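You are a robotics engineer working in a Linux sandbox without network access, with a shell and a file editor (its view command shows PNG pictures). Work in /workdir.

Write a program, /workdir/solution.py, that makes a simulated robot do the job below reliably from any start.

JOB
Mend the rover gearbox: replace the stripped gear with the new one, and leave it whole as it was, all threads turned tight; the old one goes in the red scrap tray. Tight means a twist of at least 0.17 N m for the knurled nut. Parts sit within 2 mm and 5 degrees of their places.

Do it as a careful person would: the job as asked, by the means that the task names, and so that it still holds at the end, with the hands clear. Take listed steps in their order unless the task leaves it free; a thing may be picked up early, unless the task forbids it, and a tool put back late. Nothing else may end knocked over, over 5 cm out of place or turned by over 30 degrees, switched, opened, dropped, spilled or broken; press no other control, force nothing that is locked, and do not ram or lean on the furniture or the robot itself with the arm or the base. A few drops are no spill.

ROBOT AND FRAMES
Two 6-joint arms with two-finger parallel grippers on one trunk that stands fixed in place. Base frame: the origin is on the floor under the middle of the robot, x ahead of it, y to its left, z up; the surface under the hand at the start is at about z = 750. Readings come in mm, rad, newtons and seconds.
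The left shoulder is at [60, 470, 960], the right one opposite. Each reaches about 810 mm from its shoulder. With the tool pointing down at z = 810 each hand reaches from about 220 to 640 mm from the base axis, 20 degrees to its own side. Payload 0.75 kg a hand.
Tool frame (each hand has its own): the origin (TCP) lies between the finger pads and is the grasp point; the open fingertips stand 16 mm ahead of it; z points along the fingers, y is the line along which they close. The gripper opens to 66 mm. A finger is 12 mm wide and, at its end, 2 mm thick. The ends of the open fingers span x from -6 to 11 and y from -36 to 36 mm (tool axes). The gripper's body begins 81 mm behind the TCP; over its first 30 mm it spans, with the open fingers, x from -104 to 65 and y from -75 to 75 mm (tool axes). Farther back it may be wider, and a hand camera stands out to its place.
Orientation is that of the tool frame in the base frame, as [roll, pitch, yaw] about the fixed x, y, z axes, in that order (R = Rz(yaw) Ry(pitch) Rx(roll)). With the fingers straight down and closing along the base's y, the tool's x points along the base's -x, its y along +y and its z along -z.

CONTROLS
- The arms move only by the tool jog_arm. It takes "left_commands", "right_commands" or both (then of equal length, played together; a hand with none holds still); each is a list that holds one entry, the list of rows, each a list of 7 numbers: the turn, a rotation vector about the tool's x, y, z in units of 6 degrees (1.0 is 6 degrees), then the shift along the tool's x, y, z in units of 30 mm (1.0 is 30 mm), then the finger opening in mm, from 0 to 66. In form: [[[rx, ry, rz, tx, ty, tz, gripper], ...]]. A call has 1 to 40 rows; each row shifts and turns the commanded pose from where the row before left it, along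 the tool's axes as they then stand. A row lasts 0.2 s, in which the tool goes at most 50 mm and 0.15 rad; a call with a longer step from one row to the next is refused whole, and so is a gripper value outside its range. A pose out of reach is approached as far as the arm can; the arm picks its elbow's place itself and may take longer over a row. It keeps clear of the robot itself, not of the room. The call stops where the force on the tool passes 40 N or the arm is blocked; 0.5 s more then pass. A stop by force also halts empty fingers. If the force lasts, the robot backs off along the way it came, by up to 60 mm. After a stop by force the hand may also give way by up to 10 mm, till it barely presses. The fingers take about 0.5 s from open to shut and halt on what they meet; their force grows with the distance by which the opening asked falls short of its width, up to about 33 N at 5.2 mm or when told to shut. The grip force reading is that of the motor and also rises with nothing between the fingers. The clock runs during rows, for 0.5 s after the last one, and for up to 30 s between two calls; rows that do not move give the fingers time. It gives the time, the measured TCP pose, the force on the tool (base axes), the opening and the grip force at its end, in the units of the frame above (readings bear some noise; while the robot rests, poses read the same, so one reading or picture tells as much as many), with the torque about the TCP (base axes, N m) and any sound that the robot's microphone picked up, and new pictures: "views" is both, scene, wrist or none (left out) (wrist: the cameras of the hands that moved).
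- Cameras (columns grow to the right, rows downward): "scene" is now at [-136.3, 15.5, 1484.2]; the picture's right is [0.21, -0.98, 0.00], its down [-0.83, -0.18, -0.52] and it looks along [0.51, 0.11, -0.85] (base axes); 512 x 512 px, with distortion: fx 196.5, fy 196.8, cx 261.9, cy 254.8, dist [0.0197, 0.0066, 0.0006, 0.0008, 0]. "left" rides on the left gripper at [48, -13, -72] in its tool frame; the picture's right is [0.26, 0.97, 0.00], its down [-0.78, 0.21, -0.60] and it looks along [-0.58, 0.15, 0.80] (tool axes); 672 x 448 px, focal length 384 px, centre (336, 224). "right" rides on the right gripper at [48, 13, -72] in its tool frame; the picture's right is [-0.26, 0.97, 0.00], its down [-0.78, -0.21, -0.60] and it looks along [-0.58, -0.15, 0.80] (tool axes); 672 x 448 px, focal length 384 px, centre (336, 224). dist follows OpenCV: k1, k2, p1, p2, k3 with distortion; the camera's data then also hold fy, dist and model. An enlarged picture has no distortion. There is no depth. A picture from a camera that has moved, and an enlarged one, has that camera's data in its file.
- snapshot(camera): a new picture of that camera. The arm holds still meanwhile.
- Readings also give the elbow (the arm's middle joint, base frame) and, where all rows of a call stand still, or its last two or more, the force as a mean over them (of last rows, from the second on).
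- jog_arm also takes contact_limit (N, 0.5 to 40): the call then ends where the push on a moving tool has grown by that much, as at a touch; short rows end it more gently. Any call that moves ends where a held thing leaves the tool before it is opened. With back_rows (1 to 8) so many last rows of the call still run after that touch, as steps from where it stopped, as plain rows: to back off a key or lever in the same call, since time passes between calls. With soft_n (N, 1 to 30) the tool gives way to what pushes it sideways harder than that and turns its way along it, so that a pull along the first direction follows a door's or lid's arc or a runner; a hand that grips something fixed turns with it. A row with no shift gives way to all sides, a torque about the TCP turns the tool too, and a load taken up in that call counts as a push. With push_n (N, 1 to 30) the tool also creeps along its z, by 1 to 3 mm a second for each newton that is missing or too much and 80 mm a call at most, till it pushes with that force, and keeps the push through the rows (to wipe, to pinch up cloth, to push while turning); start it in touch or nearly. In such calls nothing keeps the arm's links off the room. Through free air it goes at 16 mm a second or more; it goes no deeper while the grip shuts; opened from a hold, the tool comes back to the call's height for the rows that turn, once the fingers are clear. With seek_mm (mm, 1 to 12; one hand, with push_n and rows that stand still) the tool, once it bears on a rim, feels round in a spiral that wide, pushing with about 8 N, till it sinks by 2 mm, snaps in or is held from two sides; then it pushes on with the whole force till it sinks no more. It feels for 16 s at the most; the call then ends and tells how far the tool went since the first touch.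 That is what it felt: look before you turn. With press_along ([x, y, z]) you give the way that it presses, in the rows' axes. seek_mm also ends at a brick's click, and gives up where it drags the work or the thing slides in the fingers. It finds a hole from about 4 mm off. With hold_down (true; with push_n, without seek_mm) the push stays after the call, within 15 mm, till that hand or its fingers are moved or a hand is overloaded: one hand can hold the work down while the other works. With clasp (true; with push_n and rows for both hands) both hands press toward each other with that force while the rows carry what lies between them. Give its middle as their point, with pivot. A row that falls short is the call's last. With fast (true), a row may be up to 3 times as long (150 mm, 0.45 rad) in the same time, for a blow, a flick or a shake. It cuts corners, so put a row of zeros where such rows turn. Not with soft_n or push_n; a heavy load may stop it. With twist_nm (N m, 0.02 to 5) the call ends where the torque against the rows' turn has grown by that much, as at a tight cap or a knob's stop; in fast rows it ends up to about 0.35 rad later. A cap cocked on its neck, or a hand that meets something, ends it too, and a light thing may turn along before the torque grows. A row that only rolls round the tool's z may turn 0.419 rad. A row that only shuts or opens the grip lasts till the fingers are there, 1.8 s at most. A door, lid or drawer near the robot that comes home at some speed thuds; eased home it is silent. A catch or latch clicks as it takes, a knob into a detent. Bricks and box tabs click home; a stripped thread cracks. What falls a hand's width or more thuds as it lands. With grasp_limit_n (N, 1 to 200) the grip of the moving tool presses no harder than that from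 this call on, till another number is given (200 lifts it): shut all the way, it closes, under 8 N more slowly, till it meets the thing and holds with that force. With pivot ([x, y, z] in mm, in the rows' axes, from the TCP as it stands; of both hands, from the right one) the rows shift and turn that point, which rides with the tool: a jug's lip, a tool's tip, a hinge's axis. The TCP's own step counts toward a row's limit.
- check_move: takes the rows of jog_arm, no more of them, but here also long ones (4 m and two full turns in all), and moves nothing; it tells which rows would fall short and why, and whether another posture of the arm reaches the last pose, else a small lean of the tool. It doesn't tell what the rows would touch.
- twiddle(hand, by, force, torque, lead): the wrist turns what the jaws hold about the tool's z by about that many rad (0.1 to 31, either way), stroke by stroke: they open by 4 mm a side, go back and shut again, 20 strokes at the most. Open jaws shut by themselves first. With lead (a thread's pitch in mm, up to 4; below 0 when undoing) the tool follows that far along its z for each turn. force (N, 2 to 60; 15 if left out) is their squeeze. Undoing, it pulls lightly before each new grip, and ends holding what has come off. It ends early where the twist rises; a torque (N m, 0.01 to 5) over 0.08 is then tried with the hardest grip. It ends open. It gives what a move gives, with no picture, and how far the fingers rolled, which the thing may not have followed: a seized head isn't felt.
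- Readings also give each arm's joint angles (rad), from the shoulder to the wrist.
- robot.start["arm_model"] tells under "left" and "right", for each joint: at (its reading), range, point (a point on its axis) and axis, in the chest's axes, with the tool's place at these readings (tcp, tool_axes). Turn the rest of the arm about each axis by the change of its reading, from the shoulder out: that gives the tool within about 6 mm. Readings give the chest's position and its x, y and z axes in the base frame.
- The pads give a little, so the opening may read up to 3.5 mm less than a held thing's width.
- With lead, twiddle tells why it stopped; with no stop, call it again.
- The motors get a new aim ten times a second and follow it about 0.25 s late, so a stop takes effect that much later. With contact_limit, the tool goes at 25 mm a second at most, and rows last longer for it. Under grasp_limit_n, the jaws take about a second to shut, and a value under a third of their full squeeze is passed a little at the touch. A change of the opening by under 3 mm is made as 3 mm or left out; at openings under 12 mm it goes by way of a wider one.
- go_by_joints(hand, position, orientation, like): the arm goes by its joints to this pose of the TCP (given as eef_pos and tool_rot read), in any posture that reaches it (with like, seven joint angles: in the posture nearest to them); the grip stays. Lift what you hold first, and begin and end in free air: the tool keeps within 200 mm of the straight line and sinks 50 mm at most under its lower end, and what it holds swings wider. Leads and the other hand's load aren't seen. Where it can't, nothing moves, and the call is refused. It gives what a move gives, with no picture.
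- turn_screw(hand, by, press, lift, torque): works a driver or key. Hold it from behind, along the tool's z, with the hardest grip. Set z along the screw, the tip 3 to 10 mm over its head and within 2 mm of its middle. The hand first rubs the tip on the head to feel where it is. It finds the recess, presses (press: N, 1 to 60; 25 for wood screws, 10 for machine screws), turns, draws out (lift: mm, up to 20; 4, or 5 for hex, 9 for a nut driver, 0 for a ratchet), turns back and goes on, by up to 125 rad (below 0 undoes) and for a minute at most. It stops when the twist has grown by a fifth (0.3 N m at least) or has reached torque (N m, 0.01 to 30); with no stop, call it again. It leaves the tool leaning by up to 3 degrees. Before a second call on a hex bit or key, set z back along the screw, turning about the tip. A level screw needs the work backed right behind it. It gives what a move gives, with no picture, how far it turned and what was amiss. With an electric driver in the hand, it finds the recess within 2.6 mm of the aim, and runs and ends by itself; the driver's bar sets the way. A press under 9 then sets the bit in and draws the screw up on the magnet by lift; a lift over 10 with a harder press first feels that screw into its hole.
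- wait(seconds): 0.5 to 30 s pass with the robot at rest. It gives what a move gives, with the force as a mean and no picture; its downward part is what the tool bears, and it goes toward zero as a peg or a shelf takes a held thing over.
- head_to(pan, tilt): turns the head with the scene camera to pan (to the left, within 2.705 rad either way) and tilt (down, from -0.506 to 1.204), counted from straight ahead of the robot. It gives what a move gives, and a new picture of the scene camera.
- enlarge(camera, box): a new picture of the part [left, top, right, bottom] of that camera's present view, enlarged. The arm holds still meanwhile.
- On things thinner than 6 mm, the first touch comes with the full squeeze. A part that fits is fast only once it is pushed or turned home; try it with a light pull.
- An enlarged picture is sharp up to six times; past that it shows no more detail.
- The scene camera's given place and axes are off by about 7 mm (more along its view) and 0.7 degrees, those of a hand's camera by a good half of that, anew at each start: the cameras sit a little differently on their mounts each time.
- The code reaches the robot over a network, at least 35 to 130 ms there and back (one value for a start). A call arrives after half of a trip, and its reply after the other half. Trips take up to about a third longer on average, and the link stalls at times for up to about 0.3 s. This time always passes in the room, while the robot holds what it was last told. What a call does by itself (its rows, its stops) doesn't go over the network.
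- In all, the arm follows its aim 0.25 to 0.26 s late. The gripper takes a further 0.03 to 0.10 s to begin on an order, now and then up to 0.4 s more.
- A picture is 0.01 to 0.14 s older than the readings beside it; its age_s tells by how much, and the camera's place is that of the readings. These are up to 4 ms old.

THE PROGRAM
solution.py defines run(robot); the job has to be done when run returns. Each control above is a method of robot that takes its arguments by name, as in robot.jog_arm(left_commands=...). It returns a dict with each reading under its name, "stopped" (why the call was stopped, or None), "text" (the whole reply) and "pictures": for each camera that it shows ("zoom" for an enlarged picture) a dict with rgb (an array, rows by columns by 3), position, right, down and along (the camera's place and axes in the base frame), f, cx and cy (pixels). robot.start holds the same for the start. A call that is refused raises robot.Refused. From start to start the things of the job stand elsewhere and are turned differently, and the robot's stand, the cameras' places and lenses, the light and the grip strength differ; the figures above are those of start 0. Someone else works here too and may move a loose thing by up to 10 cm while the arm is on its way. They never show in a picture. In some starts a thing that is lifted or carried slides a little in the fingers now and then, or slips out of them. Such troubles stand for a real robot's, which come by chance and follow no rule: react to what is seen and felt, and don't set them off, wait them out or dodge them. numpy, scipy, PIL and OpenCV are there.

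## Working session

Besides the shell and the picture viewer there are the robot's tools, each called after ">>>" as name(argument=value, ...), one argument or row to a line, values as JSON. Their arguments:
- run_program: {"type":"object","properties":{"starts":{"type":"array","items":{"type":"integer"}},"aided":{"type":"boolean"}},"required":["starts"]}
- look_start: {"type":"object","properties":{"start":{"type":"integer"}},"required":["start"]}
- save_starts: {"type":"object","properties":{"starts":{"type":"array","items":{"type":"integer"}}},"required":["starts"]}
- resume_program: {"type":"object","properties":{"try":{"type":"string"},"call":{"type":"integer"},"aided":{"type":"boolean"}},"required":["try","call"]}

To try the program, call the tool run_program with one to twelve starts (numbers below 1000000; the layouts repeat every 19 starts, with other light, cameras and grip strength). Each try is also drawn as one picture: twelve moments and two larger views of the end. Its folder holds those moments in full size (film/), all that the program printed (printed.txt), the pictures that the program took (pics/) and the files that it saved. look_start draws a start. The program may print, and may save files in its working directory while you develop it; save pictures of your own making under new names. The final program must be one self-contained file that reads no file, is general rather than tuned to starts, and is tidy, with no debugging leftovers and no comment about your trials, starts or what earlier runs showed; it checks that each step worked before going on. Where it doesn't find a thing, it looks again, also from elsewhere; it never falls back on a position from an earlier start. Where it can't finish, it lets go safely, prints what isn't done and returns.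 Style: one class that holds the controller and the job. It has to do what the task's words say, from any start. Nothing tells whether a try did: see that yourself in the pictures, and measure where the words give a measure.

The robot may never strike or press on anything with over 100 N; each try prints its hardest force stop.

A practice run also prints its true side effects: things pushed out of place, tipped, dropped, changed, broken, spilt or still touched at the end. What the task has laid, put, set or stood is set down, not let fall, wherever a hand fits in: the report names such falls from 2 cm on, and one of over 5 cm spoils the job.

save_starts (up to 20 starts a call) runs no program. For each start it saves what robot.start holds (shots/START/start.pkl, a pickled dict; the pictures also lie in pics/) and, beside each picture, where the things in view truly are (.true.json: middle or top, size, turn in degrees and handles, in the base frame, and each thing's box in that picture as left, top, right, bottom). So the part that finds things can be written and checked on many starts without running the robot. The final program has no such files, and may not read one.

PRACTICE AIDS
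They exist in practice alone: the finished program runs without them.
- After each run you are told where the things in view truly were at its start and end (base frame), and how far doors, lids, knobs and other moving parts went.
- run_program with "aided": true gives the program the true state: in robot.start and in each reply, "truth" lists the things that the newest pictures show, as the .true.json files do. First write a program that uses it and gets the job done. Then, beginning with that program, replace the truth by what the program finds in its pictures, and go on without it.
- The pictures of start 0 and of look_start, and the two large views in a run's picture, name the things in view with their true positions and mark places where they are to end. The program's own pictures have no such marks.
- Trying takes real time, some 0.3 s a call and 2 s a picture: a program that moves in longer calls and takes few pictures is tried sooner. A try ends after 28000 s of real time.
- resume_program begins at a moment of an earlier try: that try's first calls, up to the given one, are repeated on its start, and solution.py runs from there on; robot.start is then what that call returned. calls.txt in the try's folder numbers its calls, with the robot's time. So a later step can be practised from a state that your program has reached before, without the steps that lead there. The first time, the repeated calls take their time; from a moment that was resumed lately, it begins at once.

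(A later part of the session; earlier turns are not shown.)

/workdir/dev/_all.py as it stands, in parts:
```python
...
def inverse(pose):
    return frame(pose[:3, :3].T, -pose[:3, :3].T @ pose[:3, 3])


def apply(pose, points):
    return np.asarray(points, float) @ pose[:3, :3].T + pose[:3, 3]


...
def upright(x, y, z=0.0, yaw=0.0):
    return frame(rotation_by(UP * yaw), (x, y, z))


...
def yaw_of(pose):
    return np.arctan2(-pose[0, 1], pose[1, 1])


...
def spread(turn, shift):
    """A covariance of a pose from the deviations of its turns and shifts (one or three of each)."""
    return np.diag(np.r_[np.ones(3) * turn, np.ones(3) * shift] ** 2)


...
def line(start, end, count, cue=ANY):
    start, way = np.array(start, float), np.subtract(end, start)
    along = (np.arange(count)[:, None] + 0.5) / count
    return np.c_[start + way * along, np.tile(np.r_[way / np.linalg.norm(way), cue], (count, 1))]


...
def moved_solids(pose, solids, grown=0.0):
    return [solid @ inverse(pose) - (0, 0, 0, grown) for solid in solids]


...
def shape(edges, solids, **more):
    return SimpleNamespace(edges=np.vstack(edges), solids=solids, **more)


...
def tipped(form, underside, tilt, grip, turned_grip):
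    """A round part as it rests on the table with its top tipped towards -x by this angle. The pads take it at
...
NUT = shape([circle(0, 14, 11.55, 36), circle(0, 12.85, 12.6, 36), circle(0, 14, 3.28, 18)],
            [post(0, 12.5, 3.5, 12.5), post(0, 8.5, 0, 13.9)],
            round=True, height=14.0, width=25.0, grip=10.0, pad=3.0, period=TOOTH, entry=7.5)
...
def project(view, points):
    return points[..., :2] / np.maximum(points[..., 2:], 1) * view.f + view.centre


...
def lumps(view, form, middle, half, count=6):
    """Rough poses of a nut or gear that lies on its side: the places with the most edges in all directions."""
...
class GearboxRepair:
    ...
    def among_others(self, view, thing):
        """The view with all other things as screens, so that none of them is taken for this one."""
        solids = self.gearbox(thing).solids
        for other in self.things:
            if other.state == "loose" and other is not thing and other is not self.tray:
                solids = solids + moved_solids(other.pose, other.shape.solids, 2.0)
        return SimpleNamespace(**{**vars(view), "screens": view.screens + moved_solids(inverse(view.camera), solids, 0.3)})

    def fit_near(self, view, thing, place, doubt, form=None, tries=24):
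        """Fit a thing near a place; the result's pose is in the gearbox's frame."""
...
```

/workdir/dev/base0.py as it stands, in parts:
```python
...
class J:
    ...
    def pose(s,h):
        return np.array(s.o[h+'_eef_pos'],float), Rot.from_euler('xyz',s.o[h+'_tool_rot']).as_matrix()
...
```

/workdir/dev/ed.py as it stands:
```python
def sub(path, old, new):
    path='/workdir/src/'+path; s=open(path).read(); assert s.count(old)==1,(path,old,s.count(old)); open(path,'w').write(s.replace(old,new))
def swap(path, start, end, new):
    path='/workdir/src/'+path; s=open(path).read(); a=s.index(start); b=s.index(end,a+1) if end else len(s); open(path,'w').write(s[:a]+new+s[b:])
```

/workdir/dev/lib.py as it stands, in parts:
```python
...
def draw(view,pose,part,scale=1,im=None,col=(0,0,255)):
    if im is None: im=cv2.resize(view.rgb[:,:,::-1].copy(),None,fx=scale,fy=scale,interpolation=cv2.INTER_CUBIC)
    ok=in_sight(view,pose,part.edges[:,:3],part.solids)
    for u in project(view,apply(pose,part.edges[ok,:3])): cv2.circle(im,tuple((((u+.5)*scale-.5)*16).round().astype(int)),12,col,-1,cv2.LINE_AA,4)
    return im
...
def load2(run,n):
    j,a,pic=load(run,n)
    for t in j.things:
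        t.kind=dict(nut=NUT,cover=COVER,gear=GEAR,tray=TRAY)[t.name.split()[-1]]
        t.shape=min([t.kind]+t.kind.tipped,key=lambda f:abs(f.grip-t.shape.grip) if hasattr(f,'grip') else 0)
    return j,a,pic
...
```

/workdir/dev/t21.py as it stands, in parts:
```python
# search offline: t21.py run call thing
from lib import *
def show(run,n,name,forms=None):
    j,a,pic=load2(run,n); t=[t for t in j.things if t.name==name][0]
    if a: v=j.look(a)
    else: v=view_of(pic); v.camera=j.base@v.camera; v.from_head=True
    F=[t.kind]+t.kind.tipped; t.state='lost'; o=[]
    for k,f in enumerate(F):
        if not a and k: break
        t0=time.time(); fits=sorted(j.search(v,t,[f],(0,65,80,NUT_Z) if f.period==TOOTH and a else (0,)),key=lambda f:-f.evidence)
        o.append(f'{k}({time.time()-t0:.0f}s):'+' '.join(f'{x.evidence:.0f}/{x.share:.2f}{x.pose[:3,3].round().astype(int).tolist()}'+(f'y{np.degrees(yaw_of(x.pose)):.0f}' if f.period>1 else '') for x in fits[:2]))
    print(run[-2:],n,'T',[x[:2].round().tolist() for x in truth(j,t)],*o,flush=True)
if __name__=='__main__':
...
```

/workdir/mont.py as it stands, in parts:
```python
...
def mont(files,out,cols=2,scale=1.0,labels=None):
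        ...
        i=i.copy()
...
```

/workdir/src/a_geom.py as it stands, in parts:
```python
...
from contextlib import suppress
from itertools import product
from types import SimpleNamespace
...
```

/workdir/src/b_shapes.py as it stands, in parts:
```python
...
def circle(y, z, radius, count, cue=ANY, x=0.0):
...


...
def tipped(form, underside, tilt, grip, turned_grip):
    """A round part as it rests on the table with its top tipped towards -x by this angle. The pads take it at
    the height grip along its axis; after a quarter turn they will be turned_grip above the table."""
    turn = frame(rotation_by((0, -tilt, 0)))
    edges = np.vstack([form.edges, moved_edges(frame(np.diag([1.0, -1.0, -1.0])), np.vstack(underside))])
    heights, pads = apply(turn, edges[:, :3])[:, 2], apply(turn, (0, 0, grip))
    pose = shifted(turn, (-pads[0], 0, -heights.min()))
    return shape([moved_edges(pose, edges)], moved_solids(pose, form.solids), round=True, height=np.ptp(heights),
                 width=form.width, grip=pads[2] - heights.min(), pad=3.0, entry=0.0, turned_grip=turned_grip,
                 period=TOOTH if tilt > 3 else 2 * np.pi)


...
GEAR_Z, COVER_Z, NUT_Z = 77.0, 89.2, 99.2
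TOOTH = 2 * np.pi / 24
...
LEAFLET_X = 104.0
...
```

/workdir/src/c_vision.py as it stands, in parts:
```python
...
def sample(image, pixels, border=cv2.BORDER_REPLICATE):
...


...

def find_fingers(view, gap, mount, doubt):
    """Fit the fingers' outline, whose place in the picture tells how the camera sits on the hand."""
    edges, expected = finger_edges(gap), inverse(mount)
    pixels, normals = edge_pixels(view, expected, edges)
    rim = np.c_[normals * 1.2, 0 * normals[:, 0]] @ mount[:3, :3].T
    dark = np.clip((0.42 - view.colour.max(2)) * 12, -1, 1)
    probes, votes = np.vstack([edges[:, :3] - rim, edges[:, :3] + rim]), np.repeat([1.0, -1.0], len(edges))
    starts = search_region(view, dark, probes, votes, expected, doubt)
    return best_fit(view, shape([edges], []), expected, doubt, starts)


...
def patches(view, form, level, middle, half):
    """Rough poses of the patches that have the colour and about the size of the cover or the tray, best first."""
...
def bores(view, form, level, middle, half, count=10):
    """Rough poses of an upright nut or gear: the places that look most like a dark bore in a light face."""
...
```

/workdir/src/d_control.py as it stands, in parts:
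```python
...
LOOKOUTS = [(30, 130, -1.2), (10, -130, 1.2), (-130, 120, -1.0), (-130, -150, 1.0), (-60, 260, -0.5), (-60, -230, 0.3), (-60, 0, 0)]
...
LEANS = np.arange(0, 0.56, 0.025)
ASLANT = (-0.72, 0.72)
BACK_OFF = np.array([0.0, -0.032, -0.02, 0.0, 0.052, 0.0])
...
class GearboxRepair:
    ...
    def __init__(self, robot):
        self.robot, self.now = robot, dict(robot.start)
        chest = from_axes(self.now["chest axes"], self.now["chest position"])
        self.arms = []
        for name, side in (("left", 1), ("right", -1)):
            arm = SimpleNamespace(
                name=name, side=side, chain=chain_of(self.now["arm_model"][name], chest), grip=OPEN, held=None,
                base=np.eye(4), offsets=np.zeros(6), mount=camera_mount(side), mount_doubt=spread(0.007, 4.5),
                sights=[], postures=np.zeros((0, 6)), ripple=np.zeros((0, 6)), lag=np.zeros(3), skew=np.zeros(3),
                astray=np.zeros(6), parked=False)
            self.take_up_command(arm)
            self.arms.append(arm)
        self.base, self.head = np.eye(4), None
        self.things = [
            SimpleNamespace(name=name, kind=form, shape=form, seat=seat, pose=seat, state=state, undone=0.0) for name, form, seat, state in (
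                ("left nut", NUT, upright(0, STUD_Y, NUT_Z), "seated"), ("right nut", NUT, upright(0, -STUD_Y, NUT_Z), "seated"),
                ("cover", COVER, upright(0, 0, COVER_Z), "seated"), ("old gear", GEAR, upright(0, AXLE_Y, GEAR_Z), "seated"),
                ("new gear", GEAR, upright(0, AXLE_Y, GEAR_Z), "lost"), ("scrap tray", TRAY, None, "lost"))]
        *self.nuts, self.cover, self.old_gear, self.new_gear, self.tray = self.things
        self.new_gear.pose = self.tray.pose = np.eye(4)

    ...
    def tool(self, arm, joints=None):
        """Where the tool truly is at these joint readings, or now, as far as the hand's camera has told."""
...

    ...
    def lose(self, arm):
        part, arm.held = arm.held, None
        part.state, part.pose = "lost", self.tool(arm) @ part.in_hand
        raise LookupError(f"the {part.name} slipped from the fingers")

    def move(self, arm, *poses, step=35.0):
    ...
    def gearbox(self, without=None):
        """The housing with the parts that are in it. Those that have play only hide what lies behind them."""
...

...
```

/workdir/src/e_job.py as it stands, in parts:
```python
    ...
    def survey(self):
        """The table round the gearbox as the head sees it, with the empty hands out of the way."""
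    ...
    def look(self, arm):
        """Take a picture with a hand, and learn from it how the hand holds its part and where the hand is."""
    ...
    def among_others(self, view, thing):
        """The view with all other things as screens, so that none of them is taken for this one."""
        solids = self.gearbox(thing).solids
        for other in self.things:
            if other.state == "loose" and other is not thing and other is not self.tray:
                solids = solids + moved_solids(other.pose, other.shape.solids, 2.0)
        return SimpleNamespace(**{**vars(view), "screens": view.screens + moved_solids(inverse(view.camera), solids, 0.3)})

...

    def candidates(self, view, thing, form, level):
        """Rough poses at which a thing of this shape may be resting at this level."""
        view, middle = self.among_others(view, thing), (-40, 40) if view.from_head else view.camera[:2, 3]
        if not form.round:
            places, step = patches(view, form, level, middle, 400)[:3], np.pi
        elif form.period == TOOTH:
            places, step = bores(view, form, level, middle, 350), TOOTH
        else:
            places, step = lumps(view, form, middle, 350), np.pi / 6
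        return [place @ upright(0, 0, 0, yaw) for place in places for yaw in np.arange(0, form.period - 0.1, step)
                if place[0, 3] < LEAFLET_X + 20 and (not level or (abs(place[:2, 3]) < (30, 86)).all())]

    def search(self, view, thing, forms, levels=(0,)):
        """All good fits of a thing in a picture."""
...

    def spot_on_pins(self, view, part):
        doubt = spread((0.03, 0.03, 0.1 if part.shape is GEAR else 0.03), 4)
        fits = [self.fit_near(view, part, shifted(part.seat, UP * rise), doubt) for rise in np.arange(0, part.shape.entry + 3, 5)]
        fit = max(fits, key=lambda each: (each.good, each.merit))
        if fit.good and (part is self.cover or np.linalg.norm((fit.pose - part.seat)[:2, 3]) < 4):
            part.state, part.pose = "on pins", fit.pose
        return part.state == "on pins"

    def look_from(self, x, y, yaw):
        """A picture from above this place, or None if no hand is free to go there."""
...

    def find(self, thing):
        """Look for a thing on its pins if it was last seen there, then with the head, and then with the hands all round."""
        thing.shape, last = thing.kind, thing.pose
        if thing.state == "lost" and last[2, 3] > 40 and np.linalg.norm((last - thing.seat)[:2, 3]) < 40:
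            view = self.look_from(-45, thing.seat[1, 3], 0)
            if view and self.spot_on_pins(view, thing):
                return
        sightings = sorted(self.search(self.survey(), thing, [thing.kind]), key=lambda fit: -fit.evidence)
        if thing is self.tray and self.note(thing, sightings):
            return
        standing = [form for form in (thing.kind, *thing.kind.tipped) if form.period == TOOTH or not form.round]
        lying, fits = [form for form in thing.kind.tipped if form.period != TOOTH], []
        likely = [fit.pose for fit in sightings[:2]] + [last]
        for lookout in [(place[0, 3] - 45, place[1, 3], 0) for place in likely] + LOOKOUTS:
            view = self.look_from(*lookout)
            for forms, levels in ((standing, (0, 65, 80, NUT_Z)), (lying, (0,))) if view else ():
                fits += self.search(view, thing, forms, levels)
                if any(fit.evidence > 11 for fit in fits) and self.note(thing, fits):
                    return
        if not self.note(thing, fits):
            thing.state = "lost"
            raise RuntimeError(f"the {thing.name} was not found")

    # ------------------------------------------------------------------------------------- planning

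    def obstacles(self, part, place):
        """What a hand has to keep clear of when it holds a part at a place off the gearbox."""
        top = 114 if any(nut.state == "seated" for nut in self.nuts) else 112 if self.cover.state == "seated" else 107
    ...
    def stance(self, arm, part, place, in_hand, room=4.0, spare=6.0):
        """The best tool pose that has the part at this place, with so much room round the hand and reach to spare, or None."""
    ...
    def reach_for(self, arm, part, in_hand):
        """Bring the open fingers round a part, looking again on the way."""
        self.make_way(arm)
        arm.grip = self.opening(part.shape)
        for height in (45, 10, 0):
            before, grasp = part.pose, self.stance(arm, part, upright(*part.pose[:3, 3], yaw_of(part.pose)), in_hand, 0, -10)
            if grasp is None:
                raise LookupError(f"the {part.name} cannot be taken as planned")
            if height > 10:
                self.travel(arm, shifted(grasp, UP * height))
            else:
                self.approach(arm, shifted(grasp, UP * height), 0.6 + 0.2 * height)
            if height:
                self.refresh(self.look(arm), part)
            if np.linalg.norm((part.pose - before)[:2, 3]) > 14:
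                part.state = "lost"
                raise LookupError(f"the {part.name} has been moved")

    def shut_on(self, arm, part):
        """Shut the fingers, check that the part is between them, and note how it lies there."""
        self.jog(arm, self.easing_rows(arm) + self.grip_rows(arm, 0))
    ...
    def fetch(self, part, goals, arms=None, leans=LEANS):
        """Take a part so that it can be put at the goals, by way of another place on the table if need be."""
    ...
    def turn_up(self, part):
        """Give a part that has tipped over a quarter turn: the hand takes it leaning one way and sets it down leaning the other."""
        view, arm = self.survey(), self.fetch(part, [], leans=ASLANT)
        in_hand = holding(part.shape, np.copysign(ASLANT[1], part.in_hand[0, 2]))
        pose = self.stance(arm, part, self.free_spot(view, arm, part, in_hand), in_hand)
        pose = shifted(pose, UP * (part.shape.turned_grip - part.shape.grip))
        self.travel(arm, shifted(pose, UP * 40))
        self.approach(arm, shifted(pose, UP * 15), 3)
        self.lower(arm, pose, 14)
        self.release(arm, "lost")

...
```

View /workdir/pics/flip.png

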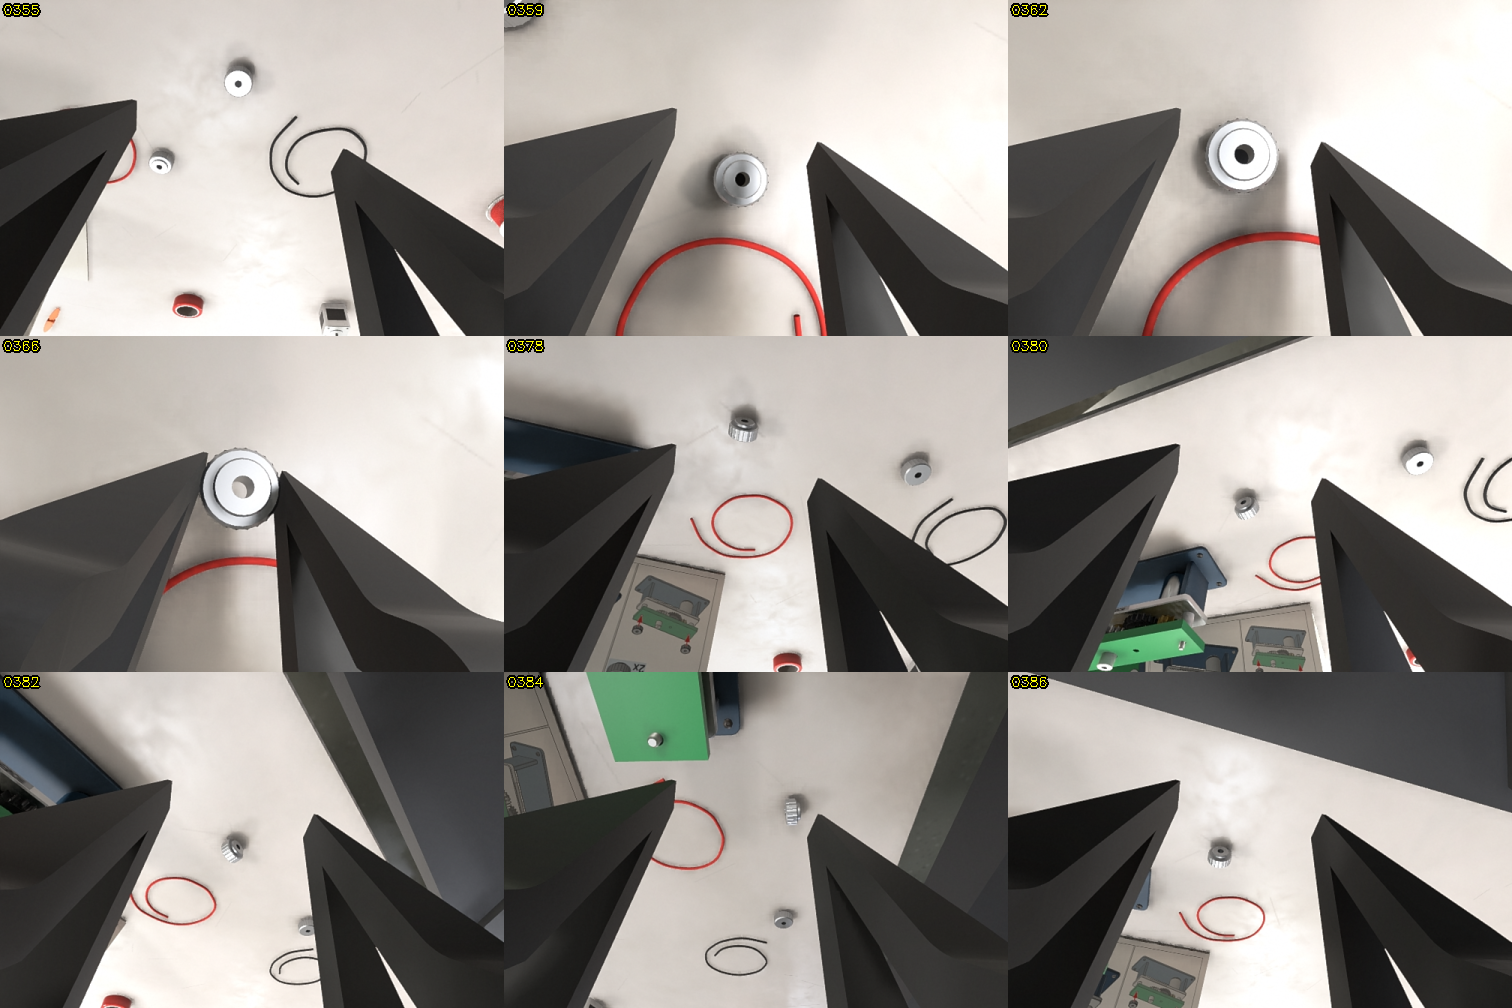

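```bash
cd /workdir/dev && export OMP_NUM_THREADS=1 OPENBLAS_NUM_THREADS=1; python3 - <<'E'
from ed import *
sub('e_job.py','''moved_solids(other.pose, other.shape.solids, 2.0)''','''moved_solids(other.pose, other.shape.solids, 6.0)''')
E
python3 t21.py 020_start52 "left nut" 353 378 380 382 > /tmp/a.txt & python3 t21.py 020_start52 "left nut" 384 386 388 359 362 >/tmp/b.txt; wait; cat /tmp/a.txt /tmp/b.txt
cat > t22.py <<'E'
from lib import *
ims=[];lab=[]
for x in sys.argv[3:]:
    r,n=x.split(':')[:2]; run=glob.glob('/workdir/runs/'+r+'*')[0].split('/')[-1]
    j,a,pic=load2(run,int(n)); v=j.look(a); t=[t for t in j.things if t.name==sys.argv[1]][0]; t.state='lost'; form=([t.kind]+t.kind.tipped)[int(sys.argv[2])]
    fits=j.search(v,t,[form]); 
    if not fits: continue
    f=max(fits,key=lambda f:f.evidence); pose=inverse(v.camera)@f.pose
    u=project(v,apply(pose,form.edges[:,:3])); c=(u.min(0)+u.max(0))/2; h=np.ptp(u,axis=0).max()*.8
    S=6; im=draw(v,pose,form,S)
    M=np.array([[1,0,0],[0,1,0]])*160/(h*S); M[:,2]=160-c*S*160/(h*S)
    ims.append(cv2.warpAffine(im,M,(320,320),flags=cv2.INTER_AREA)); lab.append(f'{x} {f.evidence:.0f} {f.share:.2f}')
mont(ims,'/workdir/pics/side.png',5,1,lab)
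E
python3 t22.py "left nut" 2 020:378 020:380 020:382 020:384 020:386 019_start56:281 019_start56:304 019_start56:325 019_start56:328 019_start52:78 && echo ok
```

```text
52 353 T [] 0(1s):15/0.42[24, 284, 0] 11/0.42[21, -89, 0]
52 378 T [[-87.0, 173.0], [-86.0, 346.0]] 0(1s): 1(1s): 2(7s):35/0.47[-86, 173, 0]y-175 35/0.47[-86, 173, 0]y-174
52 380 T [[-87.0, 173.0], [-86.0, 346.0]] 0(0s):7/0.33[-92, 175, 8] 1(1s): 2(7s):30/0.43[-86, 173, 0]y-175 25/0.40[-86, 173, 0]y-177
52 382 T [[-87.0, 173.0], [-86.0, 346.0]] 0(1s):7/0.33[-84, 175, -1] 5/0.31[-96, 167, -5] 1(1s):10/0.30[-89, 176, -9] 2(7s):32/0.45[-86, 172, 0]y-176 15/0.35[-86, 172, -1]y7
52 384 T [[-87.0, 173.0], [-86.0, 346.0]] 0(0s): 1(0s): 2(8s):22/0.39[-90, 166, 0]y-58 21/0.39[-89, 165, 1]y119
52 386 T [[-87.0, 173.0], [-86.0, 346.0]] 0(0s):11/0.37[-92, 170, 3] 1(1s):19/0.36[-93, 170, 1] 2(7s):38/0.47[-84, 171, 0]y-175 14/0.33[-87, 167, 0]y-91
52 388 T [[-87.0, 173.0], [-86.0, 346.0]] 0(1s):12/0.44[21, -89, 0]
52 359 T [] 0(0s):29/0.57[25, 285, -3] 1(1s):56/0.61[25, 285, -2] 2(1s):
52 362 T [] 0(0s):28/0.57[25, 283, -3] 1(1s):62/0.66[25, 284, -3] 2(1s):
ok
```

View /workdir/pics/side.png

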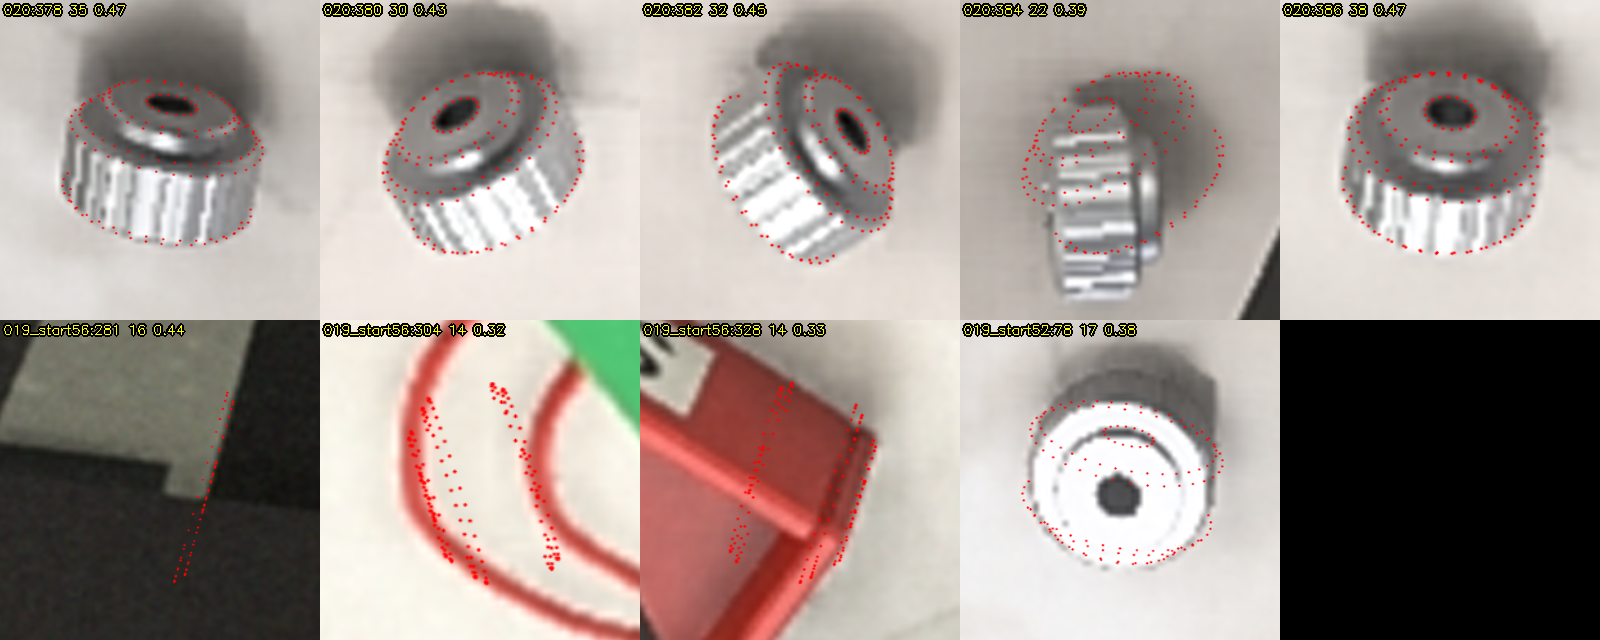

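```bash
cd /workdir/dev && export OMP_NUM_THREADS=1 OPENBLAS_NUM_THREADS=1; cat > t23.py <<'E'
from lib import *
j,a,pic=load2('020_start52',384); v=j.look(a); t=j.nuts[0]
f=NUT.tipped[1]
for extra in (0,1):
    if extra:
        E=np.vstack([line((-4.3,y,12.6),(4.3,y,12.6),8) for y in (-12.7,12.7)]); f.edges=np.vstack([f.edges,E])
    for yaw in (-175,5):
        x=j.fit_near(v,t,upright(-87,173,0,np.radians(yaw)),spread((.008,.008,.1),(4,4,3)),f); print(extra,x.good,round(x.evidence),round(x.support),round(x.share,2),x.pose[:3,3].round(1),np.degrees(yaw_of(x.pose)).round())
print([p[:2,3].round() for p in lumps(j.among_others(v,t),f,v.camera[:2,3],350)])
E
python3 t23.py
```

```text
0 True 12 54 0.32 [-86.2 171.   -1.4] -171.0
0 True 9 51 0.3 [-86.1 171.1  -1.3] 9.0
1 True 8 56 0.29 [-84.7 174.   -0.4] -169.0
1 True 9 54 0.3 [-86.1 170.5  -0.9] 9.0
[array([-87., 170.]), array([ -5., 173.]), array([ 16., 244.]), array([ -8., 227.]), array([-56.,  74.]), array([103.,  83.])]
```

```bash
cd /workdir/dev && export OMP_NUM_THREADS=1 OPENBLAS_NUM_THREADS=1; python3 - <<'E'
from ed import *
sub('b_shapes.py','''                 period=TOOTH if tilt > 3 else 2 * np.pi)''','''                 period=TOOTH if tilt > 3 else 2 * np.pi, ends=[pose, pose @ upright(0, 0, form.height)])''')
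sub('c_vision.py','''def find_fingers(''','''def shows_bore(view, form, pose):
    """Whether the nearer end of a tipped part with this pose in the camera's frame is dark in the middle."""
    end = min((pose @ end for end in form.ends), key=lambda each: np.linalg.norm(each[:3, 3]))
    points = apply(end, np.vstack([np.zeros(3), circle(0, 0, 5.7, 12)[:, :3]]))
    grey = sample(view.colour, project(view, points)[None])[0].mean(1)
    return grey[0] < 0.65 * np.median(grey[1:])


def find_fingers(''')
swap('e_job.py','    def candidates(','    def spot_on_pins(','''    def search(self, view, thing, levels=(0,)):
        """All good fits of a thing in a picture, on the table or at other levels on the gearbox."""
        view, fits = self.among_others(view, thing), []
        middle, forms = ((-40, 40), [thing.kind]) if view.from_head else (view.camera[:2, 3], thing.forms)
        for form, level in product(forms, levels):
            lying = form.round and form.period != TOOTH
            if lying:
                places, step, shift = lumps(view, form, middle, 350) if not level else [], np.pi / 6, (5, 5, 2)
            elif form.round:
                places, step, shift = bores(view, form, level, middle, 350), TOOTH, (2, 2, 4)
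            else:
                places, step, shift = patches(view, form, level, middle, 400)[:3], np.pi, (12, 12, 6)
            for place, yaw in product(places, np.arange(0, form.period - 0.1, step)):
                if place[0, 3] < LEAFLET_X + 20 and (not level or (abs(place[:2, 3]) < (30, 86)).all()):
                    doubt = spread((0.008, 0.008, 0.15), shift)
                    fit = self.fit_near(view, thing, place @ upright(0, 0, 0, yaw), doubt, form, 6 if lying else 24)
                    if fit.good and fit.evidence > 5 and (not lying or shows_bore(view, form, inverse(view.camera) @ fit.pose)):
                        fits.append(fit)
        return fits

    def note(self, thing, fits):
        """Take the best fit for the pose of a loose thing, and tell whether there was one. In doubt it stands upright."""
        fits = [fit for fit in fits if fit.good]
        if fits:
            fit = max(fits, key=lambda each: each.evidence + 4 * (each.shape is thing.kind))
            thing.state, thing.shape, thing.pose = "loose", fit.shape, upright(*fit.pose[:3, 3], yaw_of(fit.pose))
        return bool(fits)

    def spot(self, view, thing):
        """Measure a loose thing anew. A part that has fallen may not stand as it seemed to from afar,
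        and the long edges of a cover or tray that has been moved may still fit where it was."""
        fit = self.fit_near(view, thing, thing.pose, spread((0.008, 0.008, 0.1), (4, 4, 3)))
        in_doubt = len(thing.forms) > 1 and thing.shape.period == TOOTH if thing.kind.round else fit.share < 0.6
        return self.note(thing, [fit] + (self.search(view, thing) if in_doubt else []))

''')
swap('e_job.py','    def find(','    # ----','''    def find(self, thing):
        """Look for a thing on its pins if it was last seen there, then with the head, and then with the hands all round."""
        thing.shape, last = thing.kind, thing.pose
        if thing.state == "lost" and last[2, 3] > 40 and np.linalg.norm((last - thing.seat)[:2, 3]) < 40:
            view = self.look_from(-45, thing.seat[1, 3], 0)
            if view and self.spot_on_pins(view, thing):
                return
        sightings = sorted(self.search(self.survey(), thing), key=lambda fit: -fit.evidence)
        if thing is self.tray and self.note(thing, sightings):
            return
        fits, yaw = [], next(thing.aspects)
        likely = [fit.pose for fit in sightings if fit.evidence > 0.6 * sightings[0].evidence][:2] + [last]
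        for lookout in [(place[0, 3] - 45 * np.cos(yaw), place[1, 3] - 45 * np.sin(yaw), yaw) for place in likely] + LOOKOUTS:
            view = self.look_from(*lookout)
            fits += self.search(view, thing, (0, 65, 80, NUT_Z)) if view else []
            if any(fit.evidence > 0.09 * len(fit.shape.edges) for fit in fits):
                break
        if not self.note(thing, fits):
            thing.state = "lost"
            raise (RuntimeError if self.may_have_tipped(thing) else LookupError)(f"the {thing.name} was not found")

    def may_have_tipped(self, thing):
        """From now on look for a thing in all the ways that it can lie, and tell whether that was done before."""
        before, thing.forms = thing.forms, [thing.kind, *thing.kind.tipped]
        return len(before) == len(thing.forms)

''')
sub('e_job.py','''            before, grasp = part.pose, self.stance(''','''            before, form = part.pose, part.shape
            grasp = self.stance(''')
sub('e_job.py','''                raise LookupError(f"the {part.name} has been moved")
''','''                raise LookupError(f"the {part.name} has been moved")
            if part.shape is not form:
                raise LookupError(f"the {part.name} does not lie as it seemed to")
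''')
sub('e_job.py','self.fetch(part, [], leans=ASLANT)','self.fetch(part, [], leans=(-ASLANT, ASLANT) if part.shape.period == TOOTH else (ASLANT, -ASLANT))')
sub('e_job.py','np.copysign(ASLANT[1], ','np.copysign(ASLANT, ')
sub('d_control.py','ASLANT = (-0.72, 0.72)','ASLANT = 0.72')
sub('d_control.py','''            SimpleNamespace(name=name, kind=form, shape=form, seat=seat, pose=seat, state=state, undone=0.0) for name, form, seat, state in (''','''            SimpleNamespace(name=name, kind=form, forms=[form], shape=form, seat=seat, pose=seat, state=state, undone=0.0,
                            aspects=cycle((0.0, -0.7, 0.7)))
            for name, form, seat, state in (''')
sub('d_control.py','''        part.state, part.pose = "lost", self.tool(arm) @ part.in_hand
''','''        part.state, part.pose = "lost", self.tool(arm) @ part.in_hand
        self.may_have_tipped(part)
''')
sub('a_geom.py','import product','import cycle, product')
E
grep -n "def get_ready" -A12 ../src/e_job.py
```

```text
449:    def get_ready(self):
450-        for arm in self.arms:
451-            self.measure_mount(arm)
452-        for arm in self.arms:
453-            self.park(arm)
454-        self.find_gearbox()
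455-        for arm in self.arms[::-1]:
456-            self.get_bearings(arm)
457-        self.find(self.tray)
458-        self.find(self.new_gear)
459-
460-    def put_aside(self, part, suits=lambda place: True):
461-        """Lay a part on a free place of the table, from wherever it is."""
```

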